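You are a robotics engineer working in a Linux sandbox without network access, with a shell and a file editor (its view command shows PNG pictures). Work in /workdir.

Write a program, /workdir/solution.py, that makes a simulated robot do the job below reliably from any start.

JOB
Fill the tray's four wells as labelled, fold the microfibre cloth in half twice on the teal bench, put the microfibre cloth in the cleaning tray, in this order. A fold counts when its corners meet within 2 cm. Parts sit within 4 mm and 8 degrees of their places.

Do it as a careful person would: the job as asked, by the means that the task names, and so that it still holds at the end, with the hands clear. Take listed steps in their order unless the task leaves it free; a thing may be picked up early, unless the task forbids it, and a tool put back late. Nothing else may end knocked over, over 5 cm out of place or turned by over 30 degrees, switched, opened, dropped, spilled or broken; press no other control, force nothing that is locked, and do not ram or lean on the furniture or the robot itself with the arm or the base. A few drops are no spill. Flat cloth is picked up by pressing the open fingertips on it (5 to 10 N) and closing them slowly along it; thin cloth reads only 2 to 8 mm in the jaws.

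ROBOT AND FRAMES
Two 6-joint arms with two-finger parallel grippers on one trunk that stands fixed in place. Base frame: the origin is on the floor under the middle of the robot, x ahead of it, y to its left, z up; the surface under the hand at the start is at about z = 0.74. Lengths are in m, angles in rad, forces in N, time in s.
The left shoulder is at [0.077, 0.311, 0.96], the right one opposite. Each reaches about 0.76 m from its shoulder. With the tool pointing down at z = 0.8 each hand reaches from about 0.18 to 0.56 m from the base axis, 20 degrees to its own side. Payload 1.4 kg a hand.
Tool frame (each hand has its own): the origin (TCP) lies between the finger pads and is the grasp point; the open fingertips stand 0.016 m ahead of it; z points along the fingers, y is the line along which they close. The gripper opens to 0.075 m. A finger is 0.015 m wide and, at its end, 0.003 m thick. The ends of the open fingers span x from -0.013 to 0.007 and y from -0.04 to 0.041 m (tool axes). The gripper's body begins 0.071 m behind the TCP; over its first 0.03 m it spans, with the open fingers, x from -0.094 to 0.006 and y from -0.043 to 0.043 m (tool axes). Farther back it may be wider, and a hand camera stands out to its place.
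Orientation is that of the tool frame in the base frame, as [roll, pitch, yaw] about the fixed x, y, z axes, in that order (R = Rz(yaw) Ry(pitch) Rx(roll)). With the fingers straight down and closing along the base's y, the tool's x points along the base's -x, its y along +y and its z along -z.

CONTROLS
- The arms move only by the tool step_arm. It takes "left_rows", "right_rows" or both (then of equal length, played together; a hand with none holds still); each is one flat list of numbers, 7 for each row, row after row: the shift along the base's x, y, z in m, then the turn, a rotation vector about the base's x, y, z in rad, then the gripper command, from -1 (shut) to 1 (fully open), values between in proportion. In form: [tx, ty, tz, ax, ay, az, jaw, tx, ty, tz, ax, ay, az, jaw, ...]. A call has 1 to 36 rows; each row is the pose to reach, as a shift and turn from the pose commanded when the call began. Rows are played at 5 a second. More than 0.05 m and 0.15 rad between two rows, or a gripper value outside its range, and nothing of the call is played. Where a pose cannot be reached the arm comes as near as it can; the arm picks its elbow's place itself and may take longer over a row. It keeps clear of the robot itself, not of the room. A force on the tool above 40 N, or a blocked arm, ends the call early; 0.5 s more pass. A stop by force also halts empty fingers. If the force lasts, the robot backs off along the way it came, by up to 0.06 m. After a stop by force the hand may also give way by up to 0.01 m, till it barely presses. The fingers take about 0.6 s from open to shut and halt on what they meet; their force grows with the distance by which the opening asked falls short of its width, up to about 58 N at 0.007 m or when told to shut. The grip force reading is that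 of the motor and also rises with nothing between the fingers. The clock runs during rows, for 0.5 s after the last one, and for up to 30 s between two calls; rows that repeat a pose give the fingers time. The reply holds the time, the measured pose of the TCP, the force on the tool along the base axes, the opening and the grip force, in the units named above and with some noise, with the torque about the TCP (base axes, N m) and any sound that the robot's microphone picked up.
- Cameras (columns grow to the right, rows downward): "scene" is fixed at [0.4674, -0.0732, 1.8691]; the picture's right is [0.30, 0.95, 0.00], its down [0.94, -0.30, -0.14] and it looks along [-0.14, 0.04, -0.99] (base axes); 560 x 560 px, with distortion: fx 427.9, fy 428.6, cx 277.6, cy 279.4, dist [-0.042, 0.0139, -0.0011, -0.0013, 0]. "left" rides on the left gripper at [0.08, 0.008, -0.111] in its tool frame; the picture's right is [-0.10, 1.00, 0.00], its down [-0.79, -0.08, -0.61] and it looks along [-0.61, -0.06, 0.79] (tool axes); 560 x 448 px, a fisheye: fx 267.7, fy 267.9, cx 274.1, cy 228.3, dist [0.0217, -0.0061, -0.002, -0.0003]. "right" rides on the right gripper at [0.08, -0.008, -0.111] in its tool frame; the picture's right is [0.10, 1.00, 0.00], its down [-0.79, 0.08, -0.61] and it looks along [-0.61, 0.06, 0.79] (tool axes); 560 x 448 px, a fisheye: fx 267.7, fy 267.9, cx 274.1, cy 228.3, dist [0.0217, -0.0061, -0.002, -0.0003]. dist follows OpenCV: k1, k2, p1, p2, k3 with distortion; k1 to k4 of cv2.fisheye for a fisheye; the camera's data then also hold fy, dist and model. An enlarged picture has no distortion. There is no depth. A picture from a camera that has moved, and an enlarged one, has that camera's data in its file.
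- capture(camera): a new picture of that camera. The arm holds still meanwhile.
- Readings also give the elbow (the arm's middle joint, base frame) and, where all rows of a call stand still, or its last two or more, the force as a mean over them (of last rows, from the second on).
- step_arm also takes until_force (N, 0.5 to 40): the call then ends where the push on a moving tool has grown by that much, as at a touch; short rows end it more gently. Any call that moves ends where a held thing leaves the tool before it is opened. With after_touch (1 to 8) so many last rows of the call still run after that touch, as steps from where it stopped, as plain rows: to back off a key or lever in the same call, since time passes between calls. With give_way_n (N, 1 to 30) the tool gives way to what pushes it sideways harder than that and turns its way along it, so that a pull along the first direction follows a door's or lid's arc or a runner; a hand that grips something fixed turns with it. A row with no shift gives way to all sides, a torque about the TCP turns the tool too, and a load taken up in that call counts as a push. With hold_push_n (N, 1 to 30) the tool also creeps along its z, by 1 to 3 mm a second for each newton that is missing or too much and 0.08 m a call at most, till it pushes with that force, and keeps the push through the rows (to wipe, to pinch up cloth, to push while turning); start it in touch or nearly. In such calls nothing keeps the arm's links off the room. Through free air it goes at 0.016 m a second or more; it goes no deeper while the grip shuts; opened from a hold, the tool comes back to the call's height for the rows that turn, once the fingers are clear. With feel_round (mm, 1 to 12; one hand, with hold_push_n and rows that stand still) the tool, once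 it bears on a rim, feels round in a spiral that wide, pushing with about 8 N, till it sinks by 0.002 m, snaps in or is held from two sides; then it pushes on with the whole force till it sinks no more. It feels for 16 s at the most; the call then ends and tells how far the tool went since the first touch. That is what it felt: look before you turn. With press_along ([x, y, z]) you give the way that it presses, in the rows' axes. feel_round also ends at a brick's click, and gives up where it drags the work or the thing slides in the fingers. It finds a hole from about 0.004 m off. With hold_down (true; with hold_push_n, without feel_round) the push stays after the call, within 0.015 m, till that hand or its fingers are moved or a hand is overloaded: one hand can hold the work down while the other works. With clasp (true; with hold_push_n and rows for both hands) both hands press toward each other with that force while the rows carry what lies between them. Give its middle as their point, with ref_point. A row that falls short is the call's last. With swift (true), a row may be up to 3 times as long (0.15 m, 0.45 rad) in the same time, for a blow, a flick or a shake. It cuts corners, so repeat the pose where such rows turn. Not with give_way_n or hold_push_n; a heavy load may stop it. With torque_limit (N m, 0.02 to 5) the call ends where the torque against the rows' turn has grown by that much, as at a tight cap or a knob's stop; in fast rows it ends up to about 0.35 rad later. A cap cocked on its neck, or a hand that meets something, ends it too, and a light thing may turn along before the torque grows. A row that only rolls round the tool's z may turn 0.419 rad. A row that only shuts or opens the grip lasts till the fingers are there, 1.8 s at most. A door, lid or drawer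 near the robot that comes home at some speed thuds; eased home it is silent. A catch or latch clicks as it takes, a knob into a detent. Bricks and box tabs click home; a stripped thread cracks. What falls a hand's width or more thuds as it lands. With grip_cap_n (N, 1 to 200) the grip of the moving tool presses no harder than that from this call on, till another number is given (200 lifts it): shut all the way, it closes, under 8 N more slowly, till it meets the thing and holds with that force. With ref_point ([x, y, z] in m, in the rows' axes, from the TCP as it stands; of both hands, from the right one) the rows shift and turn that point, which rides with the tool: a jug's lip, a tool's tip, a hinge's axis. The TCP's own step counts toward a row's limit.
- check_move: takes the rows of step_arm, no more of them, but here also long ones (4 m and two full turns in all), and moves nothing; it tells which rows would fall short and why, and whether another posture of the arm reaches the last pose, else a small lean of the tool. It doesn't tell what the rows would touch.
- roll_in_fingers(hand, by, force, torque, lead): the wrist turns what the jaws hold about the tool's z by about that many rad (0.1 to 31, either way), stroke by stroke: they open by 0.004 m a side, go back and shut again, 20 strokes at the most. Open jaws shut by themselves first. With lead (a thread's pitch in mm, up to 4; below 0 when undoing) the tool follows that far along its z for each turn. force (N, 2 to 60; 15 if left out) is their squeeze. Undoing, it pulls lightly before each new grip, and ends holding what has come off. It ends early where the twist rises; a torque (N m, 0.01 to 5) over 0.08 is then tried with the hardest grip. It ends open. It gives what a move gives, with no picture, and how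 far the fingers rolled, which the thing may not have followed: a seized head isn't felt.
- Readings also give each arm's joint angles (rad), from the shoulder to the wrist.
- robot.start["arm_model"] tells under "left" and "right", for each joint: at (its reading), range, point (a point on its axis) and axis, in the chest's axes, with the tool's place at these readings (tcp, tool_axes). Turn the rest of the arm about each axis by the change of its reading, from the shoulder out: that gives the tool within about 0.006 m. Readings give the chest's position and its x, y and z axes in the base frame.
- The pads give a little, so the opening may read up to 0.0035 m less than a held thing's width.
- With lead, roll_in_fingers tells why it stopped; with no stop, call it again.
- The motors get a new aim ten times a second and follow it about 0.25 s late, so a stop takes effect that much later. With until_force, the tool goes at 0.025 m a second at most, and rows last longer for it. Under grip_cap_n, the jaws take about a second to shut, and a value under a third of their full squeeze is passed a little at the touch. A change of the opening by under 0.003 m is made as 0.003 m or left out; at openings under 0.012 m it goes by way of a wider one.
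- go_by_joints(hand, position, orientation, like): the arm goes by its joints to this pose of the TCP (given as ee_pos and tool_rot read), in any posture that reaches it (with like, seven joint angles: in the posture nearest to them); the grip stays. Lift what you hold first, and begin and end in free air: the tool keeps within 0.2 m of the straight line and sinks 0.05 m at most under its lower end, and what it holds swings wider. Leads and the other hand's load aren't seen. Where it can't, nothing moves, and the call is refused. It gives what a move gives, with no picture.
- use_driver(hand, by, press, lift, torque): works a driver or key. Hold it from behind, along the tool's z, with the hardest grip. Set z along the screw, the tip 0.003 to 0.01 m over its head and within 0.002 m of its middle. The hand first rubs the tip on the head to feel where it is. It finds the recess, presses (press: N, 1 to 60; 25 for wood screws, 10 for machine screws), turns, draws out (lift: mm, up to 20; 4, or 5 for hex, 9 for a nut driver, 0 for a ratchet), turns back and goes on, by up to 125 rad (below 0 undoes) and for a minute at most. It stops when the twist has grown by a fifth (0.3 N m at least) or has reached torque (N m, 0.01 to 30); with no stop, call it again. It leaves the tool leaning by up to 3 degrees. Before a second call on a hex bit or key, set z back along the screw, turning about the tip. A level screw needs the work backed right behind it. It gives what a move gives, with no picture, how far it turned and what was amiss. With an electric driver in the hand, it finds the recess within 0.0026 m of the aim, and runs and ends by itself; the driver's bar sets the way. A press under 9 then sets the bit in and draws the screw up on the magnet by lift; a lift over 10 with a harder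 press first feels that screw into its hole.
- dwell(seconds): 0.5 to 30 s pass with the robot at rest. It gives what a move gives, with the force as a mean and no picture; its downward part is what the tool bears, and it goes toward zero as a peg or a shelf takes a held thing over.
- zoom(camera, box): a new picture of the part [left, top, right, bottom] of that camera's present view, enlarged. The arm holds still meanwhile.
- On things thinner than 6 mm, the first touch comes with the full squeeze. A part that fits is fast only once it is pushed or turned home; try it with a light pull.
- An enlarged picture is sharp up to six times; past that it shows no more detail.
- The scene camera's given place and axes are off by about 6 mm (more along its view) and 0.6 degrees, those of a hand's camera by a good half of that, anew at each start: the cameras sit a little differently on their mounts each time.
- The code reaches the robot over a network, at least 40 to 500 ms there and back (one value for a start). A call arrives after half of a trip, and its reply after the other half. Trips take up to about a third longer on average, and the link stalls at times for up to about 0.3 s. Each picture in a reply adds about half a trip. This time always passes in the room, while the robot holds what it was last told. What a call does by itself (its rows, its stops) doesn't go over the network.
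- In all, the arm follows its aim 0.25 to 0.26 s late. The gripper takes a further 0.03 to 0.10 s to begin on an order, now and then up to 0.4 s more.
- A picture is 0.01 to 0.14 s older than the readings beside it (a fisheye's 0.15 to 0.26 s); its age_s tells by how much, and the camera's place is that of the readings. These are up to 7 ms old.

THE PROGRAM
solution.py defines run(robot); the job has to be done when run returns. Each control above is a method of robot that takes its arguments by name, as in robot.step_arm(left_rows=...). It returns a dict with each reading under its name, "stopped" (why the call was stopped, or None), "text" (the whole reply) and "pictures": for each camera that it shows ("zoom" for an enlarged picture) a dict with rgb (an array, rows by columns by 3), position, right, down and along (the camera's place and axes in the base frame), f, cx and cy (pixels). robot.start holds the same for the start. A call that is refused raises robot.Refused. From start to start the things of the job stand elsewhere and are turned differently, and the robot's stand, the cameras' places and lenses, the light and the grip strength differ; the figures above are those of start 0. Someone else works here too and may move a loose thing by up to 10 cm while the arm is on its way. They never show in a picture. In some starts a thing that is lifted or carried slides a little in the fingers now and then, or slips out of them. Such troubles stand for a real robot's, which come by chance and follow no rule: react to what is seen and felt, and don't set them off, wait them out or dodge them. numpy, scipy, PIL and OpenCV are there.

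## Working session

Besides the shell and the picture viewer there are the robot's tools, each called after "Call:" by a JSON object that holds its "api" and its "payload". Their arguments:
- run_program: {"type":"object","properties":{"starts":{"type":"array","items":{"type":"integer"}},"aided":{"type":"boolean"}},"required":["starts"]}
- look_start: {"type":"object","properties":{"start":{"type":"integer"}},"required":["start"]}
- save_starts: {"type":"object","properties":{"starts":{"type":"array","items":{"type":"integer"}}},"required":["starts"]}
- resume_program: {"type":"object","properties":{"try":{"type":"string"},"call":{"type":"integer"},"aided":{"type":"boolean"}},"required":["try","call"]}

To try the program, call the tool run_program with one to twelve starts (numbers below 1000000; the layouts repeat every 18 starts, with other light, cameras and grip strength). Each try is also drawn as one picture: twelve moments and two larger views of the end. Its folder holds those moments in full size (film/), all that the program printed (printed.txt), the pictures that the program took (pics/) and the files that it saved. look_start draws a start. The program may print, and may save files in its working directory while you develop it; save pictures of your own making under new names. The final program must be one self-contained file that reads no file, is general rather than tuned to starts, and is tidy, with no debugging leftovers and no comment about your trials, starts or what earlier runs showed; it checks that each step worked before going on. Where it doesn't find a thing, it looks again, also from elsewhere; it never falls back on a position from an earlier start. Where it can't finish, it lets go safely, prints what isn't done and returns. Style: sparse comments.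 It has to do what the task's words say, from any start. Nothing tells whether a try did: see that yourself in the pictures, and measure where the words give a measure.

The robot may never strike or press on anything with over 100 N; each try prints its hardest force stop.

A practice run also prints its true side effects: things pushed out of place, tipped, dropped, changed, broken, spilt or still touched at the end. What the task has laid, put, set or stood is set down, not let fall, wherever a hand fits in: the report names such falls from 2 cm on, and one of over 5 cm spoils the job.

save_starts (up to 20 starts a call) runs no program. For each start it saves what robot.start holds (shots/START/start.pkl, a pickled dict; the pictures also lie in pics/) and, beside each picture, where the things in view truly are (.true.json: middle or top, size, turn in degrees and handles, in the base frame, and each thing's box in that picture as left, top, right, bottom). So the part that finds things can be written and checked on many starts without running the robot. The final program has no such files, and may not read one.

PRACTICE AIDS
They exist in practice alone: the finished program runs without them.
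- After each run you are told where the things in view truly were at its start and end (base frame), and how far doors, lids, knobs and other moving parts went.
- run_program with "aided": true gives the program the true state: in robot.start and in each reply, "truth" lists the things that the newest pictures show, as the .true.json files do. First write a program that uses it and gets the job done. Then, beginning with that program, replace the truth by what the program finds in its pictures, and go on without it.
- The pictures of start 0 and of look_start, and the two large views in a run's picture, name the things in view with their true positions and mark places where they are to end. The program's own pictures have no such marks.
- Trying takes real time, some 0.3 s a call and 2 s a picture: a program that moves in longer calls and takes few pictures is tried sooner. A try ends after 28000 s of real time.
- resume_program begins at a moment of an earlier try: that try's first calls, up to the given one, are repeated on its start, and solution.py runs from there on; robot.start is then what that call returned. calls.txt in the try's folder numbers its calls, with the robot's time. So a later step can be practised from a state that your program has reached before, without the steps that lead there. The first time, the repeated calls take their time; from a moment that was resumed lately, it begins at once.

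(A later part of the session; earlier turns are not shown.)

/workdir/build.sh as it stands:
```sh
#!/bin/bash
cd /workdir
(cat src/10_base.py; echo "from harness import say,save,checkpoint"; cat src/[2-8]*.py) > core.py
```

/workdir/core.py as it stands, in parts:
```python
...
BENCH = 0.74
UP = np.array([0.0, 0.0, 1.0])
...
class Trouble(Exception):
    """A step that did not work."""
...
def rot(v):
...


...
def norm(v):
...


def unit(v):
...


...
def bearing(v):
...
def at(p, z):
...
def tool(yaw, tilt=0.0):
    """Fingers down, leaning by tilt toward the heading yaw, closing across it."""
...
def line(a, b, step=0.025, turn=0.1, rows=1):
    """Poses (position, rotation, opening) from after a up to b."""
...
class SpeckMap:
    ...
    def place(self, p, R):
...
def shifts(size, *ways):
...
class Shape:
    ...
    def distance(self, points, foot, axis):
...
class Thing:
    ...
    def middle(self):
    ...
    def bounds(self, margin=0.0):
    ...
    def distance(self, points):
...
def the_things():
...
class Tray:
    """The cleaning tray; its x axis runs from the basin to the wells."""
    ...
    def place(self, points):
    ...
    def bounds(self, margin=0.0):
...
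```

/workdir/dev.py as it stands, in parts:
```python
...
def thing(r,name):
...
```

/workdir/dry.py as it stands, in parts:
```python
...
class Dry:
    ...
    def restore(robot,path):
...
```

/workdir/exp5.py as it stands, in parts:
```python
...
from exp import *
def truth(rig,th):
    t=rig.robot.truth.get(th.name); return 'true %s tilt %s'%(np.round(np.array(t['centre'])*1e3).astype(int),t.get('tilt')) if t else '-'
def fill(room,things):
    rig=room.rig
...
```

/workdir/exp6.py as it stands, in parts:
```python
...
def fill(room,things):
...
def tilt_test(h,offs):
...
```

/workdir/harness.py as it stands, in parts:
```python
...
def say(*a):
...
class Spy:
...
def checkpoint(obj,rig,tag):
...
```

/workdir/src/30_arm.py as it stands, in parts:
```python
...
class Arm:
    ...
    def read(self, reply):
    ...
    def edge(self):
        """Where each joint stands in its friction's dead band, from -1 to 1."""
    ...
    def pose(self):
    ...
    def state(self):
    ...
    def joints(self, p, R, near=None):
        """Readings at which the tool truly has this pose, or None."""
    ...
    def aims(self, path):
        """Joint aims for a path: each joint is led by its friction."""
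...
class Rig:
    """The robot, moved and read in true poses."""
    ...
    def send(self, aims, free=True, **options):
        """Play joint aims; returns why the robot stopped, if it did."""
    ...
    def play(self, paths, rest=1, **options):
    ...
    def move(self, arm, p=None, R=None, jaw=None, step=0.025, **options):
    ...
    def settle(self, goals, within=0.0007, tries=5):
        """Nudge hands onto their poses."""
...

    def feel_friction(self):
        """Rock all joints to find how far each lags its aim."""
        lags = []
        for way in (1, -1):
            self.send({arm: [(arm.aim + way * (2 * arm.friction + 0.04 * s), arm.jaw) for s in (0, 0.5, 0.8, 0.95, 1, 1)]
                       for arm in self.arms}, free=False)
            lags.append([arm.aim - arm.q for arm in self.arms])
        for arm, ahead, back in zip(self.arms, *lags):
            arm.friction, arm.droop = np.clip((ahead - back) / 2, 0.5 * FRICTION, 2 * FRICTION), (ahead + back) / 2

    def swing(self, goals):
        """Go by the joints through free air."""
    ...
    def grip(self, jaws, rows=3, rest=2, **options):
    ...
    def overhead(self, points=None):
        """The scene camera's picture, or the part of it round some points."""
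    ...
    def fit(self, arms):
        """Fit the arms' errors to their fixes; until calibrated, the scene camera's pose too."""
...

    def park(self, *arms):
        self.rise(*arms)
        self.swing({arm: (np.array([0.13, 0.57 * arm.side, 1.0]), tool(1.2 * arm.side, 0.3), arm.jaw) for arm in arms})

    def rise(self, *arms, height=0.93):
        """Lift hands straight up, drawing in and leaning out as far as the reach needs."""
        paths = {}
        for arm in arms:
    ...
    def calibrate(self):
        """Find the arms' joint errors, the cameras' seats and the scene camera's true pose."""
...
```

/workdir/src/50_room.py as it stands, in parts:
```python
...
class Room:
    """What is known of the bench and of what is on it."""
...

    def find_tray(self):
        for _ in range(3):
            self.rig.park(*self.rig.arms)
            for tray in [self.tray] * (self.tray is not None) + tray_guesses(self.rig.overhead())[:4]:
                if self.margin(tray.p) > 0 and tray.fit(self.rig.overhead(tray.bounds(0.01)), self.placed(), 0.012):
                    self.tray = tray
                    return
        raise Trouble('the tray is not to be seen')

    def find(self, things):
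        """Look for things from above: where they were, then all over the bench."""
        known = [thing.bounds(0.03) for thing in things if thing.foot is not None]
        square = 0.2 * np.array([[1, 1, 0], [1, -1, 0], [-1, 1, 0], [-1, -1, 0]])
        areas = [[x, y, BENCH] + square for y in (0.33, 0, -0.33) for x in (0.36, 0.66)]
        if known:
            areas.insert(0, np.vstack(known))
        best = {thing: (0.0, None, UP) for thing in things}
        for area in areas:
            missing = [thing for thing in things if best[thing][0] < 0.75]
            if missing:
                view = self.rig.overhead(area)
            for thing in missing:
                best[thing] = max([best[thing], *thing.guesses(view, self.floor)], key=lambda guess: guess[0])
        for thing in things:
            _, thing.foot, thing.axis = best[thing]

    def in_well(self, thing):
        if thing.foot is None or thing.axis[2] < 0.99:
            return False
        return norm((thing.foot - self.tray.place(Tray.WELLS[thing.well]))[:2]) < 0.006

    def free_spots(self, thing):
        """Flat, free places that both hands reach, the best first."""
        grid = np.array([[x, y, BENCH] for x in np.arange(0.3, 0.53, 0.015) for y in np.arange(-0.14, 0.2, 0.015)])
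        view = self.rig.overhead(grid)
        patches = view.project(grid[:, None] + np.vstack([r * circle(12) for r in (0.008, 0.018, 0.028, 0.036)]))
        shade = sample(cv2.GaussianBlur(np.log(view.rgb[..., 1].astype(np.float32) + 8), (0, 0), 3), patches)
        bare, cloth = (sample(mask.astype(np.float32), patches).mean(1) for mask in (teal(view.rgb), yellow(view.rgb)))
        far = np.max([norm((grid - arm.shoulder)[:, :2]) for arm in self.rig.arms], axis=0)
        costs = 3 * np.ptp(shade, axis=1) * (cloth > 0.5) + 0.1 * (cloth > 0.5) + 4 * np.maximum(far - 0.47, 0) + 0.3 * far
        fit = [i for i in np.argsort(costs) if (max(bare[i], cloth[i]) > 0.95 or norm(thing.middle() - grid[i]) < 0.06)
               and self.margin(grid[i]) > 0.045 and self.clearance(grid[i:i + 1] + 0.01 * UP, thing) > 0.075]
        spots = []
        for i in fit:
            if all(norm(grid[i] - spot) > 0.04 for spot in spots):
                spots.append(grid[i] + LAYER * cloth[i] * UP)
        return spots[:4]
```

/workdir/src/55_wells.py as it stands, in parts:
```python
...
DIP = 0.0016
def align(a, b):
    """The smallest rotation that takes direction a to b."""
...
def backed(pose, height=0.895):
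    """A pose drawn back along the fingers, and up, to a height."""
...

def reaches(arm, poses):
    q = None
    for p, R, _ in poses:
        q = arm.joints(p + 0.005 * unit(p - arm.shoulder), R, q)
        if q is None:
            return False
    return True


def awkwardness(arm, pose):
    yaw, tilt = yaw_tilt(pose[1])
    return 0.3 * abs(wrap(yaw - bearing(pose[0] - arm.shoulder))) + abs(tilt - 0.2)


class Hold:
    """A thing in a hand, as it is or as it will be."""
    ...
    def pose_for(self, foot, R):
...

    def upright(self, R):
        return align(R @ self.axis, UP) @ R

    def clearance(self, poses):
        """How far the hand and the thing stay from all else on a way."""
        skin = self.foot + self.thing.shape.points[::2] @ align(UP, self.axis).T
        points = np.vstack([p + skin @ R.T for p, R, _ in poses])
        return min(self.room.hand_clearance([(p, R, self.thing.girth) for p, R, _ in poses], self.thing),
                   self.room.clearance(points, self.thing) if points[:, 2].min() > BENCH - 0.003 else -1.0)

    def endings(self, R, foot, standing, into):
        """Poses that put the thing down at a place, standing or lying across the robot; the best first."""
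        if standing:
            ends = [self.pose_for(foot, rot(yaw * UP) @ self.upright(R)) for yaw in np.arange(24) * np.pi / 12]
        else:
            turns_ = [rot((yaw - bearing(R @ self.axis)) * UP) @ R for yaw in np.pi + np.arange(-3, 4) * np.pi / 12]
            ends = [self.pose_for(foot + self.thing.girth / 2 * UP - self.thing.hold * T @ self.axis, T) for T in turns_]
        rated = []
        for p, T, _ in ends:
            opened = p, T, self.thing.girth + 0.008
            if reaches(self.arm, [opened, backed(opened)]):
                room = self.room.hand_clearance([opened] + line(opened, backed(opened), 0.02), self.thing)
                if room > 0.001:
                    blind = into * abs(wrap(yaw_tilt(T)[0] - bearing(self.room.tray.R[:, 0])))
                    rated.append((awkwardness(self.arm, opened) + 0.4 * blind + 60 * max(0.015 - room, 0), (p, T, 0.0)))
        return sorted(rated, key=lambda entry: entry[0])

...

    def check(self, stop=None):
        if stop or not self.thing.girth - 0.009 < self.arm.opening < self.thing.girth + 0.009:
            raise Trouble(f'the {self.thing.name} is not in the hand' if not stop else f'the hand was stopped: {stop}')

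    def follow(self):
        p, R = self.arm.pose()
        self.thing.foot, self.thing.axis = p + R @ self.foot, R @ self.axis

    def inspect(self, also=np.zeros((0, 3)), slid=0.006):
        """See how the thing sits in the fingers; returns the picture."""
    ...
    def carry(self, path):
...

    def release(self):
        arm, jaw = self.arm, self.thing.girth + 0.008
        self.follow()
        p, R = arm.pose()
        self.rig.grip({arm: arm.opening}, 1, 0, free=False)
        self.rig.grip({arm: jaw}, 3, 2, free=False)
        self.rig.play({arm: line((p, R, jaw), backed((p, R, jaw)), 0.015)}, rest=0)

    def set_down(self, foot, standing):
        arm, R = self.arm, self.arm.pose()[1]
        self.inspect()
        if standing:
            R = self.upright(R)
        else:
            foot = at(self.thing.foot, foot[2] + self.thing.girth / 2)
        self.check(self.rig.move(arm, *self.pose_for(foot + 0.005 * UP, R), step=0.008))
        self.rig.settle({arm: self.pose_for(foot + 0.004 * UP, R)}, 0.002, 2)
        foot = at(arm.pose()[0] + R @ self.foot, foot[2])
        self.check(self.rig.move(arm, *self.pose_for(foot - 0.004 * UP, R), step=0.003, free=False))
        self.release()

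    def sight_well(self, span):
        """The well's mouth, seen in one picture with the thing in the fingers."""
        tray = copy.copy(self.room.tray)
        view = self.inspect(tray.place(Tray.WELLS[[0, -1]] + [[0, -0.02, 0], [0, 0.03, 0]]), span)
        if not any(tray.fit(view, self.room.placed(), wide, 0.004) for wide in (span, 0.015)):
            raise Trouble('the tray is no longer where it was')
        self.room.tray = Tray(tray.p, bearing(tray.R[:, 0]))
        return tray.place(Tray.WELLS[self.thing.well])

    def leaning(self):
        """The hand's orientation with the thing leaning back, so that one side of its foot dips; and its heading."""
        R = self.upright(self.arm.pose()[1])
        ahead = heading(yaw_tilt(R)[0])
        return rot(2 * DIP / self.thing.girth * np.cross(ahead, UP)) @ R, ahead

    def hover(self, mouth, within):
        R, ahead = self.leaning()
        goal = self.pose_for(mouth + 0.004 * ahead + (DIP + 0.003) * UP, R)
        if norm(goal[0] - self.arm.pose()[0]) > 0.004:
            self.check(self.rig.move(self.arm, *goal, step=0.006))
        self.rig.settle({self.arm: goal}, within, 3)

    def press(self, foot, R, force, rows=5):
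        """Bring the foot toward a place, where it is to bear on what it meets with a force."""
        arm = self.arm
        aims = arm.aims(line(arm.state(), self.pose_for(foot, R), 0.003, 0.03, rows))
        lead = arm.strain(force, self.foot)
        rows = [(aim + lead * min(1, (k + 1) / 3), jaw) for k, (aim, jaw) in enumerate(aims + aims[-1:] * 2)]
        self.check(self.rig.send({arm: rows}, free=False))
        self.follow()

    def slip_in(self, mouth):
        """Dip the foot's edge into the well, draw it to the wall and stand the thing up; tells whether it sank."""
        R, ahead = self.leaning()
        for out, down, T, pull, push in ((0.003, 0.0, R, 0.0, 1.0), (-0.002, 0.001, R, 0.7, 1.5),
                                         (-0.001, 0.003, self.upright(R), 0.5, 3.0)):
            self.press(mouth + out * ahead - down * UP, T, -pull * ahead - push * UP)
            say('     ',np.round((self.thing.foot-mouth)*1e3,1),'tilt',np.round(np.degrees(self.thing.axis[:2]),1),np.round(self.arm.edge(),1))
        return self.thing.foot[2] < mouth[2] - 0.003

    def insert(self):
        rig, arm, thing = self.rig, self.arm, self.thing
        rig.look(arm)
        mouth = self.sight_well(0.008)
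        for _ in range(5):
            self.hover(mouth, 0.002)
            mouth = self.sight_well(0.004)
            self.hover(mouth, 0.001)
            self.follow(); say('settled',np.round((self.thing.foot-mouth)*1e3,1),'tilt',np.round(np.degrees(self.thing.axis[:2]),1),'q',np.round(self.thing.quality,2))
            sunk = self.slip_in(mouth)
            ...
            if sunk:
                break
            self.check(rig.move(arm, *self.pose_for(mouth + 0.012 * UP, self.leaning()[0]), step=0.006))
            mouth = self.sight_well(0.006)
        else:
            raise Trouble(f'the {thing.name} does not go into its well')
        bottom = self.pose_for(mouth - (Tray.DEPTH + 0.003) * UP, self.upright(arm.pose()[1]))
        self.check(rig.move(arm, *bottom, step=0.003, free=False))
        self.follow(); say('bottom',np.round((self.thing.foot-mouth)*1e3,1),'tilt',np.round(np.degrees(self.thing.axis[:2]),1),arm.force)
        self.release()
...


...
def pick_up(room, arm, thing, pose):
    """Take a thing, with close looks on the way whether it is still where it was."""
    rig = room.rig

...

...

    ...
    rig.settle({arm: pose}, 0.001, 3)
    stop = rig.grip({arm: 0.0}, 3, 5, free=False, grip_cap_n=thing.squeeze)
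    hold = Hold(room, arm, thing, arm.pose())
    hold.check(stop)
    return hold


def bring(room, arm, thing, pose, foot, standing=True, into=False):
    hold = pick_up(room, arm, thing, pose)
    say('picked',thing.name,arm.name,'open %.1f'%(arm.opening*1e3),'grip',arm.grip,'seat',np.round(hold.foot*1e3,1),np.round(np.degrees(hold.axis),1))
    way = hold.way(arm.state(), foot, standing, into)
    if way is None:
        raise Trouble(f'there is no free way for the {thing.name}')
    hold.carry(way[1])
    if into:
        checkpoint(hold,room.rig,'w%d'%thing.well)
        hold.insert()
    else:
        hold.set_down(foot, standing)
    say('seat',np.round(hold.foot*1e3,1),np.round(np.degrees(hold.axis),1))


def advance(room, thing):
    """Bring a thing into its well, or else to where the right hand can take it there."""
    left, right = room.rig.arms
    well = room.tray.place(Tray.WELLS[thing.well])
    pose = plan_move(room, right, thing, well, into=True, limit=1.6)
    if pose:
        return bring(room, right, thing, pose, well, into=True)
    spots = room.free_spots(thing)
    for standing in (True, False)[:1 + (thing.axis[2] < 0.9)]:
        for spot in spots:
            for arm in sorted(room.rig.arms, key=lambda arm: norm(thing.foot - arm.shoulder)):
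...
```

```bash
cd /workdir; cut -c1-130 runs/135*/dev.txt
```

```text
hover (0, 0) [ 5.6 -1.2  4.5] tilt [-11.7   2.4] edge [ 0.8 -0.9  0.7 -0.8  0.9  1. ] F [ 3.  -0.5 -1.1]
      [ 0.5  0.3 -0. ] tilt [-9.7  1.3] [-0.9  1.  -1.   1.  -0.7 -0.7]
      [-0.7  0.2 -5.5] tilt [-10.    1.5] [ 1.  -1.   1.   0.6  1.   1. ]
      [-3.4  0.4 -8.5] tilt [ 0.4 -0.2] [-0.9  1.  -1.   1.  -0.7 -0.4]
   True [-3.4  0.4 -8.5] tilt [ 0.4 -0.2] edge [-0.9  1.  -1.   1.  -0.7 -0.4] F [-6.4  0.5 -0.7]
   bottom [ -1.9  -0.3 -24.6] tilt [0.1 0. ] edge [ 1.   1.   0.4 -0.5  1.  -0.4] F [-1.2 -0.2  4.1]
   tray moved [ 0.1 -0.   0. ] seat [-0.1  0.1 -0.1]
hover (0, 0) [ 2.6 -0.4  3.9] tilt [-9.9  1.2] edge [-0.8  1.  -0.8  0.9 -0.7 -0.7] F [-5.5  0.6  0. ]
      [ 1.3 -0.5 -0.5] tilt [-9.4  1.5] [ 1.   1.   1.  -1.   0.9  1. ]
      [ 1.   0.2 -0.6] tilt [-10.    1.3] [-0.9 -1.   1.  -0.3 -0.9  0.7]
      [ -3.5   0.7 -12.5] tilt [ 0.8 -0.1] [-1.   1.  -0.4  1.  -0.9 -0.6]
   True [ -3.5   0.7 -12.5] tilt [ 0.8 -0.1] edge [-1.   1.  -0.4  1.  -0.9 -0.6] F [-5.4  0.2  0.1]
   bottom [ -2.1  -0.1 -24.1] tilt [0.6 0.1] edge [ 1.   1.   1.  -1.   0.9 -0.6] F [3.7 0.8 8.2]
   tray moved [ 0.  -0.1  0.6] seat [ 2.9 -0.1 -0.9]
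hover (2, 0) [ 9.3 -0.7  6.1] tilt [-12.4   1.5] edge [-0.9 -0.8  0.5  1.  -1.  -1. ] F [ 6.  -0.6 -0.5]
      [-0.4 -1.1  1.5] tilt [-9.8  1.5] [ 1.   1.  -1.   1.   0.9  1. ]
      [-3.1 -0.1 -4.1] tilt [-9.8  1.3] [-0.9 -0.8  1.   0.3 -1.   0.7]
      [-4.9  0.9 -1.5] tilt [0.3 0. ] [-1.   1.  -1.   1.  -1.  -0.9]
   False [-2.9  0.9 -1.5] tilt [0.3 0. ] edge [-1.   1.  -1.   1.  -1.  -0.9] F [-7.2  1.4 -0.1]
   tray moved [-0.2  0.  -0.1] seat [-0.1 -0.1 -0.2]
hover (-2, 0) [ 2.5 -0.7  5.6] tilt [-10.2   1.3] edge [-0.9  1.  -1.   1.   1.   0.7] F [-4.6  1.2  1.3]
      [ 0.9 -0.6 -2.4] tilt [-9.3  1.6] [ 0.9  0.9  1.  -1.   0.8  0.7]
      [ 2.3  0.2 -8.6] tilt [-10.4   1.4] [-1.  -1.   1.   1.  -1.   0.7]
      [ -1.9   0.5 -12.5] tilt [0.4 0. ] [-1.   1.  -0.9  1.  -1.  -0.8]
   True [ -3.9   0.5 -12.5] tilt [0.4 0. ] edge [-1.   1.  -0.9  1.  -1.  -0.8] F [-6.6  0.4 -0.3]
   bottom [ -1.9  -0.  -24. ] tilt [0.2 0.1] edge [ 0.9  1.   1.  -1.   1.  -0.7] F [-0.6 -0.5  7. ]
   tray moved [ 0.2 -0.2  0.7] seat [ 1.3  0.  -0.5]
hover (0, 2) [3.4 1.6 4.8] tilt [-10.4   1.5] edge [ 0.9 -1.   1.   1.  -0.9 -0.8] F [ 3.  -2.  -0.7]
      [ 3.8 -1.3  1.8] tilt [-10.3   1.2] [-0.7  1.  -0.9 -0.7 -0.8 -0.7]
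      [-0.5 -1.6 -6.1] tilt [-10.1   1.4] [ 1.  -1.   1.   0.8  0.9  0.9]
      [-3.2 -1.4 -8.9] tilt [ 0.4 -0. ] [-0.7  1.  -1.   1.  -1.  -0.7]
   True [-3.2  0.6 -8.9] tilt [ 0.4 -0. ] edge [-0.7  1.  -1.   1.  -1.  -0.7] F [-6.6  0.6 -1.1]
   bottom [ -1.6   0.5 -24.1] tilt [0.3 0.1] edge [ 1.   1.   1.  -1.   0.9  0.9] F [ 0.2 -0.6  4.7]
   tray moved [-0.2  0.   0.2] seat [-0.  -0.1 -0.2]
hover (0, -2) [ 3.5 -1.6  2.2] tilt [-9.4  0.6] edge [-0.6 -1.  -0.5  0.9 -0.9 -0.8] F [-0.1  0.3 -1.4]
      [ 4.  -1.3  1.1] tilt [-10.3   1.6] [ 1.  -0.6  1.  -0.6  0.8  0.7]
      [ 3.3 -0.9  1. ] tilt [-11.    1.6] [-0.9 -0.6  1.   0.7 -1.  -1. ]
      [-0.8  0.2 -0.3] tilt [-0.5  0.2] [-1.   1.  -1.   1.  -1.  -0.8]
   False [-0.8 -1.8 -0.3] tilt [-0.5  0.2] edge [-1.   1.  -1.   1.  -1.  -0.8] F [-5.8  1.2  1.7]
   tray moved [0.4 0.2 0.4] seat [-0.   0.1 -0.1]
hover (2, 2) [6.3 2.3 5.4] tilt [-10.1   1.2] edge [ 1.   1.  -1.   1.  -0.8 -0.9] F [-4.9  0.8 -0.1]
      [ 3.5 -0.4  0.5] tilt [-10.    1.4] [-1.   1.   1.  -1.   1.  -0.8]
      [ 3.3 -0.4  1. ] tilt [-11.3   1.4] [ 1.  -0.3  1.   1.  -1.   1. ]
      [ 0.1 -0.1 -0.3] tilt [-0.6 -0.2] [-0.8  1.  -1.   1.  -0.8  0.9]
   False [ 2.1  1.9 -0.3] tilt [-0.6 -0.2] edge [-0.8  1.  -1.   1.  -0.8  0.9] F [-7.8  2.1  2.8]
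   tray moved [ 0.2 -0.3  0.4] seat [ 0.8  0.1 -0.2]
hover (-2, -2) [ 2.7 -3.3  3.2] tilt [-10.8   1.8] edge [-1.  -1.   0.9 -1.  -1.  -0.9] F [ 4.6 -0.3 -1. ]
      [1.1 2.1 2.1] tilt [-10.1   0.9] [ 0.9  1.  -1.   1.  -0.7  0.6]
      [-0.7  2.1  0.9] tilt [-10.2   0.9] [-1.  -0.6  1.  -0.1  1.  -1. ]
      [-2.1  2.2 -6.6] tilt [ 0.2 -0.8] [-0.8  1.  -0.8  1.  -0.2 -1. ]
   True [-4.1  0.2 -6.6] tilt [ 0.2 -0.8] edge [-0.8  1.  -0.8  1.  -0.2 -1. ] F [-5.7  1.6 -1. ]
   bottom [ -2.4  -0.1 -24.6] tilt [-0.1 -0.4] edge [ 1.   1.   0.9 -0.7  1.   0.6] F [-0.4 -1.2  3.9]
   tray moved [-0.8 -0.3 -0.4] seat [-0.3  0.2 -0.1]
```

```bash
cd /workdir; python - <<'E'
p='src/55_wells.py'; s=open(p).read()
a=s.index("    def slip_in("); b=s.index("    def insert(self):")
s=s[:a]+'''    def slip_in(self, mouth):
        """Dip the foot's edge into the well, draw it to the wall and stand the thing up; tells whether it sank."""
        R, ahead = self.leaning()
        self.press(mouth + 0.003 * ahead, R, -UP)
        say('     ',np.round((self.thing.foot-mouth)*1e3,1),'tilt',np.round(np.degrees(self.thing.axis[:2]),1),np.round(self.arm.edge(),1))
        for pull in (0.8, 1.5, 2.2):
            self.press(mouth - 0.002 * ahead - 0.002 * UP, R, -pull * ahead - (1 + pull) * UP)
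            say('     ',np.round((self.thing.foot-mouth)*1e3,1),'tilt',np.round(np.degrees(self.thing.axis[:2]),1),np.round(self.arm.edge(),1))
            if self.thing.foot[2] < mouth[2] - 0.0015:
                break
        self.press(at(mouth, min(self.thing.foot[2], mouth[2]) - 0.006), self.upright(R), -0.5 * ahead - 3 * UP)
        return self.thing.foot[2] < mouth[2] - 0.004

'''+s[b:]
s=s.replace('''        bottom = self.pose_for(mouth - (Tray.DEPTH + 0.003) * UP, self.upright(arm.pose()[1]))
        self.check(rig.move(arm, *bottom, step=0.003, free=False))
        self.follow(); say''','''        for push in (3, 6, 9):
            self.press(mouth - Tray.DEPTH * UP, self.upright(arm.pose()[1]), -push * UP)
            if thing.foot[2] < mouth[2] - Tray.DEPTH + 0.003:
                break
        say''')
s=s.replace('''    def upright(self, R):
        return align(R @ self.axis, UP) @ R
''','''    def upright(self, R):
        return align(R @ self.axis, UP) @ R

    def near(self, foot, R):
        """The pose for the foot's place, leaning out as far as the reach needs."""
        out = unit(at(foot - self.arm.shoulder, 0))
        poses = [self.pose_for(foot, rot(lean * np.cross(out, UP)) @ R) for lean in np.arange(0, 0.16, 0.03)]
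        return next((pose for pose in poses if reaches(self.arm, [pose])), poses[0])
''')
s=s.replace("aims = arm.aims(line(arm.state(), self.pose_for(foot, R), 0.003, 0.03, rows))","aims = arm.aims(line(arm.state(), self.near(foot, R), 0.003, 0.03, 5))").replace("def press(self, foot, R, force, rows=5)","def press(self, foot, R, force)")
s=s.replace('''            if reaches(self.arm, [opened, backed(opened)]):
                room = self.room''','''            if reaches(self.arm, [opened, backed(opened)], 0.02):
                room = self.room''')
s=s.replace('''def reaches(arm, poses):''','''def reaches(arm, poses, spare=0.005):''').replace("arm.joints(p + 0.005 * unit(p - arm.shoulder), R, q)","arm.joints(p + spare * unit(p - arm.shoulder), R, q)")
open(p,'w').write(s)
E
./build.sh
cat > solution.py <<'E'
import sys; sys.path.insert(0,'/workdir')
from exp6 import *
@guarded
def run(robot):
    h=restore(robot,'129_start221/cp_w0.pkl'); room=h.room; rig=room.rig
    for t,n in zip(room.things,the_things()): t.shape=n.shape; t.stowed=False; t.setbacks=0
    tilt_test(h,[(2,0),(0,-2),(2,2),(-2,2),(2,-2)])
    h.insert(); fill(room,room.things); rig.park(*rig.arms); checkpoint(room,rig,'full')
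E
```

```text
(no output)
```

Call:
{"api": "resume_program", "payload": {"try": "129_start221", "call": 71, "aided": true}}

```text
start 221: the program ran to its end; ended at 266 s after 83 calls; force stops 1, the hardest at 40 N; side effects: ct tray is still touched; picture: runs/136_start221/film.png
truly, at the start (base frame, m): air blower middle [0.613, 0.305, 0.792], turned -54.0 degrees; screen cleaner middle [0.427, 0.417, 0.794], turned 116.0 degrees; dust brush middle [0.452, 0.228, 0.781], turned 15.0 degrees; swab tube middle [0.479, 0.302, 0.779], turned -125.0 degrees; microfibre cloth middle [0.51, 0.041, 0.742], its own corners [[0.321, 0.159, 0.741], [0.388, -0.146, 0.741], [0.699, -0.074, 0.741], [0.63, 0.223, 0.741]], 99% lying open; teal bench top [0.598, -0.275, 0.74], turned -90.0 degrees; tray top [0.413, -0.265, 0.744], turned -90.0 degrees; cleaning tray middle [0.45, -0.265, 0.754], turned -90.0 degrees
truly, at the end (base frame, m): air blower middle [0.613, 0.305, 0.792], turned -54.0 degrees; screen cleaner middle [0.427, 0.417, 0.794], turned 116.0 degrees; dust brush middle [0.452, 0.228, 0.781], turned 15.0 degrees; swab tube middle [0.556, -0.346, 0.783], turned 129.0 degrees; microfibre cloth middle [0.51, 0.041, 0.742], its own corners [[0.321, 0.159, 0.741], [0.388, -0.146, 0.741], [0.699, -0.074, 0.741], [0.63, 0.223, 0.741]], 99% lying open; teal bench top [0.598, -0.275, 0.74], turned -90.0 degrees; tray top [0.41, -0.264, 0.744], turned -91.0 degrees; cleaning tray middle [0.446, -0.264, 0.754], turned -91.0 degrees; green pad middle [0.523, -0.5, 0.744], turned 0.0 degrees; white phone middle [0.383, -0.54, 0.745], turned -90.0 degrees; leaflet middle [0.767, -0.665, 0.873], turned -90.0 degrees
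```

```bash
cd /workdir; cut -c1-130 runs/136*/dev.txt | sed 's/edge.*//'
```

```text
hover (2, 0) [ 6.2 -0.3  4.6] tilt [-10.    1.5] 
      [ 1.1 -0.6 -0.5] tilt [-9.4  1.7] [ 1.   1.   1.  -1.   0.9 -0.9]
      [ 0.8 -1.  -0.6] tilt [-10.3   1.7] [-0.8 -0.6  1.   0.4 -1.   0.9]
      [-0.8 -1.  -0.9] tilt [-10.2   1.8] [ 1.  -0.2  1.   1.   0.8 -0.9]
      [-3.7 -0.1 -1.8] tilt [-9.8  1.6] [-0.8  0.9  1.   1.  -1.   0.8]
   True [ -6.9   0.1 -20.8] tilt [ 1.5 -0.1] 
   bottom [ -4.   -0.5 -24. ] tilt [1.4 0.1] 
   tray moved [-0.8 -0.5  0.1] seat [-3.9  0.4  1. ]
hover (0, -2) [ 4.7 -3.2  5.5] tilt [-10.    1.9] 
      [ 2.4 -0.   1.3] tilt [-9.9  1.5] [-0.9 -0.7  1.  -1.  -0.8  0.8]
      [-1.7  1.9 -3.9] tilt [-10.    1.6] [ 0.8 -0.6  1.   0.5  0.9 -1. ]
   True [ -4.2   0.1 -19.5] tilt [ 0.8 -0.8] 
   bottom [ -2.5  -0.4 -23.8] tilt [ 0.5 -0.5] 
   tray moved [-1.6 -0.5  1.1] seat [ 2.2  0.  -0.6]
hover (2, 2) [5.3 1.6 3. ] tilt [-10.6   2. ] 
      [1.3 0.1 0.2] tilt [-9.8  1.6] [-1.  1. -1.  1. -1. -1.]
      [-0.1 -1.1 -0.5] tilt [-10.5   2.1] [ 1.  -0.3  1.   0.7  0.5  0.8]
      [-4.5 -1.  -5.3] tilt [-9.5  2.1] [-1.   1.  -0.3  1.  -1.  -1. ]
   True [ -3.1   1.2 -20.4] tilt [1.2 0.2] 
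   bottom [ -1.1   0.6 -23.6] tilt [0.5 0.3] 
   tray moved [-1.  -0.8  0.2] seat [ 1.6 -0.3 -0.5]
hover (-2, 2) [3.5 1.1 6.4] tilt [-11.6   1.4] 
      [ 0.5 -1.7  3. ] tilt [-9.9  2.1] [ 1.   1.  -1.   1.   0.6  0.7]
      [-1.9 -1.   1.8] tilt [-10.1   1.8] [-0.8 -0.2  1.  -0.1 -1.  -1. ]
      [-2.6 -0.7  0.9] tilt [-10.    1.8] [ 1.  1.  1.  1. -1. -1.]
      [-3.3 -0.4  0.6] tilt [-9.9  1.8] [-0.9  1.   1.   1.  -1.  -1. ]
   False [-7.5  1.9 -0.4] tilt [0.4 0.1] 
   tray moved [ 0.1 -0.2 -0.1] seat [-1.3  0.  -0.6]
hover (2, -2) [ 6.  -3.   4.3] tilt [-9.8  1.8] 
      [ 3.5 -0.8  1.5] tilt [-10.    1.8] [ 1.  -0.7  1.  -1.   1.   0.9]
      [ 3.  -0.4  1.3] tilt [-10.9   1.6] [-0.8 -0.4  1.   0.6 -0.8 -1. ]
      [ 0.2  0.8 -0.2] tilt [-10.4   1.6] [1. 1. 1. 1. 1. 1.]
      [-2.2  1.6 -0.7] tilt [-10.    1.5] [-0.9  1.   1.   1.   1.  -1. ]
   True [ -5.3   0.4 -12.6] tilt [ 1.7 -0.4] 
   bottom [ -3.5  -0.2 -22.9] tilt [ 1.2 -0.2] 
   tray moved [-1.1 -0.7  0.6] seat [-3.3  0.2  0.2]
settled [ 4.5 -1.6  6.3] tilt [-10.5   2.4] q [0.76 0.85]
      [ 2.4 -0.1  0.6] tilt [-9.9  1.9] [-1.   1.   1.  -0.9 -1.  -0.8]
      [ 0.8  0.1 -0.6] tilt [-10.3   1.9] [ 1.  -0.6  1.  -0.  -1.   0.9]
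      [-2.  -0.3 -5.3] tilt [-10.    2.1] [-1.  -0.4  1.   1.   0.6 -1. ]
slipped [ -2.6   0.9 -19.3] tilt [-2.8  0.3] [-6.5  1.6  0.3]
bottom [ -1.7   0.6 -23.2] tilt [-3.2  0.2] [ 4.1  0.  11.5]
   [83 step_arm t=265.4] ['stopped in row 2 (right hand): the force on the tool passed its limit at 40 N (the readings are from af
rig.arms); checkpoint(room,rig,'full')
    ~~~~~~~~^^
  File "/workdir/core.py", line 1360, in insert
    self.release()
    ~~~~~~~~~~~~^^
  File "/workdir/core.py", line 1279, in release
    self.rig.play({arm: line((p, R, jaw), backed((p, R, jaw)), 0.015)}, rest=0)
    ~~~~~~~~~~~~~^^^^^^^^^^^^^^^^^^^^^^^^^^^^^^^^^^^^^^^^^^^^^^^^^^^^^^^^^^^^^^
  File "/workdir/core.py", line 581, in play
    aims[arm] = arm.aims(path[:-1] + ease if far else path)
                ~~~~~~~~^^^^^^^^^^^^^^^^^^^^^^^^^^^^^^^^^^^
  File "/workdir/core.py", line 442, in aims
    raise OutOfReach(f'the {self.name} hand cannot reach {np.round(p, 2)}')
core.OutOfReach: the right hand cannot reach [ 0.55 -0.34  0.88]
```

```bash
cd /workdir; grep "stopped in" runs/136*/dev.txt | cut -c1-900; tail -4 runs/136*/calls.txt | cut -c1-400; ls runs/136*/pics | tail -3
```

```text
   [83 step_arm t=265.4] ['stopped in row 2 (right hand): the force on the tool passed its limit at 40 N (the readings are from after the stop); the commanded pose is now the measured one']
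151 261.1 s step_arm
152 263.3 s step_arm
153 264.3 s step_arm
154 265.4 s step_arm
174_zoom.png
178_zoom.json
178_zoom.png
```

View /workdir/runs/136_start221/film.png

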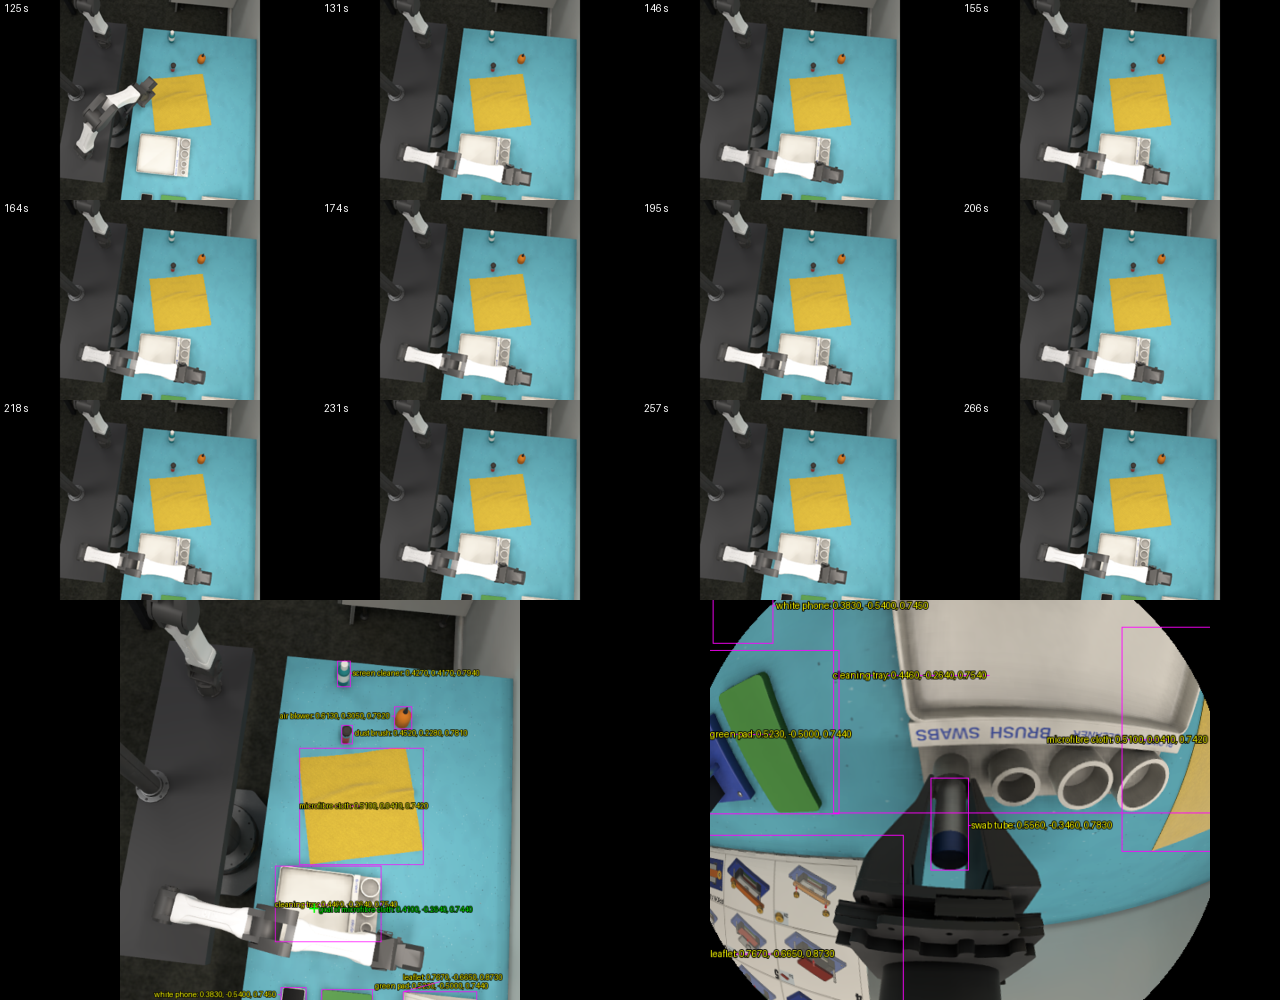

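```bash
cd /workdir; python - <<'E'
p='src/55_wells.py'; s=open(p).read()
a=s.index("    def check(self, stop=None):"); b=s.index("    def follow(self):")
s=s[:a]+'''    def holds(self):
        return abs(self.arm.opening - self.thing.girth) < 0.009

    def check(self, stop=None):
        if not self.holds():
            raise Trouble(f'the {self.thing.name} is not in the hand')
        if stop:
            raise Trouble(f'the hand was stopped: {stop}')

'''+s[b:]
a=s.index("    def release(self):"); b=s.index("    def sight_well(")
s=s[:a]+'''    def release(self):
        arm = self.arm
        self.follow()
        self.rig.relax(arm)
        self.rig.grip({arm: arm.opening}, 1, 0, free=False)
        self.rig.grip({arm: self.thing.girth + 0.008}, 3, 2, free=False)
        withdraw(self.rig, arm)

    def set_down(self, foot, standing, look=True):
        arm = self.arm
        if look:
            self.inspect()
        R = self.upright(arm.pose()[1]) if standing else arm.pose()[1]
        if not standing:
            foot = at(self.thing.foot, foot[2] + self.thing.girth / 2)
        goal = self.near(foot + 0.004 * UP, R)
        self.check(self.rig.move(arm, *goal, step=0.008))
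        self.rig.settle({arm: goal}, 0.002, 2)
        self.press(at(arm.pose()[0] + R @ self.foot, foot[2] - 0.001), R, -1.5 * UP)
        self.release()

    def put_back(self, spot):
        """Set the thing down where it came from, or else on what lies under it."""
        self.follow()
        try:
            if self.room.tray.distance(self.thing.foot) < 0.012:
                self.carry(line(self.arm.state(), self.near(at(self.thing.foot, BENCH + 0.045), self.arm.pose()[1]), 0.006))
            for standing in (True, False):
                way = self.way(self.arm.state(), spot, standing)
                if way:
                    self.carry(way[1])
                    return self.set_down(spot, standing, look=False)
            self.set_down(at(self.thing.foot, BENCH + Tray.FLOOR), self.thing.axis[2] > 0.7, look=False)
        except Trouble:
            self.release()

'''+s[b:]
s=s.replace('''def awkwardness(''','''def withdraw(rig, arm):
    """Back a hand away along its fingers."""
    pose = arm.state()
    try:
        rig.play({arm: line(pose, backed(pose), 0.015)}, rest=0)
    except OutOfReach:
        rig.rise(arm)


def awkwardness(''')
s=s.replace("        self.room.tray = Tray(tray.p, bearing(tray.R[:, 0]))\n","        self.room.set_tray(Tray(tray.p, bearing(tray.R[:, 0])))\n")
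s=s.replace('''        goal = self.pose_for(mouth + 0.004 * ahead + (DIP + 0.003) * UP, R)''','''        goal = self.near(mouth + 0.004 * ahead + (DIP + 0.003) * UP, R)''')
s=s.replace("self.check(rig.move(arm, *self.pose_for(mouth + 0.012 * UP, self.leaning()[0]), step=0.006))","self.check(rig.move(arm, *self.near(at(thing.foot, mouth[2] + 0.012), arm.pose()[1]), step=0.006))")
a=s.index("    stop = rig.grip({arm: 0.0}, 3, 5"); 
s=s[:a]+'''    stop = rig.grip({arm: 0.0}, 3, 5, free=False, grip_cap_n=thing.squeeze)
    return Hold(room, arm, thing, arm.pose()), stop


def bring(room, arm, thing, pose, foot, standing=True, into=False):
    hold, origin = None, at(thing.middle(), BENCH)
    try:
        hold, stop = pick_up(room, arm, thing, pose)
        origin = at(thing.middle(), thing.foot[2] if thing.axis[2] > 0.9 else BENCH)
        say('picked',thing.name,arm.name,'open %.1f'%(arm.opening*1e3),'grip',arm.grip,'seat',np.round(hold.foot*1e3,1),np.round(np.degrees(hold.axis),1))
        hold.check(stop)
        way = hold.way(arm.state(), foot, standing, into)
        if way is None:
            raise Trouble(f'there is no free way for the {thing.name}')
        hold.carry(way[1])
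        if into:
            checkpoint(hold,room.rig,'w%d'%thing.well)
            hold.insert()
        else:
            hold.set_down(foot, standing)
        say('seat',np.round(hold.foot*1e3,1),np.round(np.degrees(hold.axis),1))
    except Trouble:
        if hold and hold.holds():
            hold.put_back(origin)
        else:
            room.rig.grip({arm: pose[2]}, free=False)
            withdraw(room.rig, arm)
        raise


'''+s[s.index("def advance(room, thing):"):]+'''

def fill_wells(room):
    rig = room.rig
    for _ in range(30):
        waiting = [thing for thing in room.things if not thing.stowed and thing.setbacks < 6]
        if not waiting:
            break
        rig.park(*rig.arms)
        room.find(waiting)
        thing = min(waiting, key=lambda thing: thing.setbacks // 2)
        say('==',thing.name,None if thing.foot is None else np.round(thing.middle()*1e3).astype(int),np.round(thing.axis,2),truth(rig,thing),'t',rig.robot.t); checkpoint(room,rig,'s%d'%_)
        try:
            if thing.foot is None:
                raise Trouble(f'the {thing.name} is not to be seen')
            if not thing.stowed:
                advance(room, thing)
        except Trouble as trouble:
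            print(f'Trying again: {trouble}.'); say('TROUBLE',trouble)
            thing.setbacks += 1
            room.find_tray()
    missing = [thing.name for thing in room.things if not thing.stowed]
    if missing:
        raise Trouble('not in its well: ' + ', '.join(missing))
'''
open(p,'w').write(s)

p='src/50_room.py'; s=open(p).read()
s=s.replace('''                    self.tray = tray
                    return
''','''                    return self.set_tray(tray)
''')
s=s.replace('''    def find_tray(self):''','''    def set_tray(self, tray):
        self.tray = tray
        for thing in self.things:
            if thing.stowed:
                thing.foot = tray.place(Tray.WELLS[thing.well]) - Tray.DEPTH * UP

    def find_tray(self):''')
a=s.index("    def in_well(self"); b=s.index("    def free_spots(")
s=s[:a]+'''    def in_well(self, thing):
        """Whether the scene camera shows a thing in its well."""
        there = copy.copy(thing)
        there.foot, there.axis = self.tray.place(Tray.WELLS[thing.well]) - Tray.DEPTH * UP, UP
        seat, spans = there.foot, shifts(0.004, X, Y)
        return there.fit(self.rig.overhead(there.bounds(0.02)), spans, spans, sunk=True) and norm(there.foot - seat) < 0.004

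'''+s[b:]
s=s.replace('''        known = [thing.bounds(0.03)''','''        for thing in things:
            if thing.foot is not None and self.tray.distance(thing.foot) < 0.01 and self.in_well(thing):
                thing.stowed, thing.axis = True, UP
                self.set_tray(self.tray)
        things = [thing for thing in things if not thing.stowed]
        known = [thing.bounds(0.03)''')
open(p,'w').write(s)

p='src/30_arm.py'; s=open(p).read()
s=s.replace('''    def feel_friction(self):''','''    def relax(self, *arms):
        """Stop pushing."""
        self.send({arm: [(arm.aim + (arm.q + arm.droop - arm.aim) * s, arm.jaw) for s in (0.5, 1, 1)] for arm in arms},
                  free=False)

    def feel_friction(self):''')
s=s.replace('''    def park(self, *arms):
        self.rise(*arms)
        self.swing({arm: (np.array([0.13, 0.57 * arm.side, 1.0]), tool(1.2 * arm.side, 0.3), arm.jaw) for arm in arms})
''','''    def park(self, *arms):
        goals = {arm: (np.array([0.13, 0.57 * arm.side, 1.0]), tool(1.2 * arm.side, 0.3), arm.jaw) for arm in arms}
        goals = {arm: goal for arm, goal in goals.items() if norm(arm.pose()[0] - goal[0]) > 0.06}
        if goals:
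            self.rise(*goals)
            self.swing(goals)
''')
open(p,'w').write(s)
s=open('harness.py').read()
s+='''def truth(rig,th):
    t=rig.robot.truth.get(th.name); return 'true %s tilt %s'%(np.round(np.array(t['centre'])*1e3).astype(int),t.get('tilt')) if t else '-'
'''
open('harness.py','w').write(s)
E
sed -i 's/import say,save,checkpoint/import say,save,checkpoint,truth/' build.sh; ./build.sh
cat > solution.py <<'E'
import sys; sys.path.insert(0,'/workdir')
from exp import *
@guarded
def run(robot):
    rig=Rig(Spy(robot)); rig.calibrate(); room=Room(rig); room.find_tray()
    fill_wells(room); rig.park(*rig.arms); say('final',[room.in_well(t) for t in room.things]); checkpoint(room,rig,'full')
E
```

```text
(no output)
```

Call:
{"api": "run_program", "payload": {"starts": [226,219], "aided": true}}

```text
start 226: the program ran to its end; ended at 1194 s after 540 calls; force stops 0; side effects: none; picture: runs/137_start226/film.png
truly, at the start (base frame, m): air blower middle [0.205, 0.399, 0.792], turned -126.0 degrees; screen cleaner middle [0.426, 0.351, 0.794], turned -79.0 degrees; dust brush middle [0.328, 0.337, 0.781], turned 8.0 degrees; swab tube middle [0.248, 0.232, 0.779], turned -112.0 degrees; microfibre cloth middle [0.441, 0.057, 0.742], its own corners [[0.249, 0.17, 0.741], [0.324, -0.133, 0.741], [0.633, -0.053, 0.741], [0.557, 0.242, 0.741]], 99% lying open; teal bench top [0.498, -0.275, 0.74], turned -90.0 degrees; tray top [0.313, -0.265, 0.744], turned -90.0 degrees; cleaning tray middle [0.35, -0.265, 0.754], turned -90.0 degrees
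truly, at the end (base frame, m): air blower middle [0.5, -0.242, 0.795], turned 116.0 degrees; screen cleaner middle [0.16, -0.034, 0.758], turned 31.0 degrees; dust brush middle [0.384, 0.013, 0.782], turned 173.0 degrees; swab tube middle [0.459, -0.392, 0.783], turned 170.0 degrees; microfibre cloth middle [0.276, -0.02, 0.752], its own corners [[0.271, 0.124, 0.741], [0.242, -0.057, 0.741], [0.392, -0.099, 0.741], [0.371, 0.085, 0.741]], 33% lying open; teal bench top [0.498, -0.275, 0.74], turned -90.0 degrees; tray top [0.317, -0.303, 0.744], turned -94.0 degrees; white phone middle [0.283, -0.54, 0.745], turned -90.0 degrees; bridge bar middle [0.214, -0.665, 0.745], turned -90.0 degrees; thumb nut middle [0.27, -0.665, 0.747], turned 0.0 degrees; thumb nut middle [0.328, -0.665, 0.747], turned 0.0 degrees; green pad middle [0.423, -0.5, 0.744], turned 0.0 degrees; pressure plate middle [0.283, -0.79, 0.748], turned -90.0 degrees; cleaning tray middle [0.353, -0.305, 0.754], turned -94.0 degrees
Trying again: the dust brush does not sit in the fingers.
Trying again: the dust brush does not sit in the fingers.
Trying again: the hand was stopped: out of reach.
Trying again: the hand was stopped: out of reach.
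Trying again: the screen cleaner does not sit in the fingers.
Trying again: the screen cleaner is not in the hand.
Trying again: the dust brush does not sit in the fingers.
Trying again: the dust brush does not sit in the fingers.
Trying again: the air blower is not in the hand.
Trying again: no hand can take the air blower.
Trying again: no hand can take the screen cleaner.
Trying again: no hand can take the screen cleaner.
Trying again: the dust brush is not in the hand.
Trying again: the dust brush is no longer where it was.
Trying again: no hand can take the screen cleaner.
Trying again: no hand can take the screen cleaner.

start 219: the program ran to its end; ended at 535 s after 261 calls; force stops 0; side effects: none; picture: runs/137_start219/film.png
truly, at the start (base frame, m): air blower middle [0.483, 0.302, 0.792], turned 117.0 degrees; screen cleaner middle [0.521, 0.185, 0.794], turned -165.0 degrees; dust brush middle [0.583, 0.19, 0.781], turned -5.0 degrees; swab tube middle [0.464, 0.189, 0.779], turned -64.0 degrees; microfibre cloth middle [0.541, -0.017, 0.742], its own corners [[0.358, 0.111, 0.741], [0.41, -0.198, 0.741], [0.724, -0.141, 0.741], [0.67, 0.159, 0.741]], 99% lying open; teal bench top [0.648, -0.325, 0.74], turned -90.0 degrees; tray top [0.463, -0.315, 0.744], turned -90.0 degrees; cleaning tray middle [0.5, -0.315, 0.754], turned -90.0 degrees
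truly, at the end (base frame, m): air blower middle [0.631, -0.242, 0.808], turned 32.0 degrees; screen cleaner middle [0.609, -0.3, 0.798], turned 104.0 degrees; dust brush middle [0.61, -0.351, 0.785], turned -96.0 degrees; swab tube middle [0.61, -0.395, 0.783], turned -152.0 degrees; microfibre cloth middle [0.541, -0.017, 0.742], its own corners [[0.358, 0.111, 0.741], [0.41, -0.198, 0.741], [0.724, -0.141, 0.741], [0.67, 0.159, 0.741]], 99% lying open; teal bench top [0.648, -0.325, 0.74], turned -90.0 degrees; tray top [0.463, -0.315, 0.744], turned -90.0 degrees; bridge bar middle [0.364, -0.715, 0.745], turned -90.0 degrees; white phone middle [0.433, -0.59, 0.745], turned -90.0 degrees; thumb nut middle [0.42, -0.715, 0.747], turned 0.0 degrees
```

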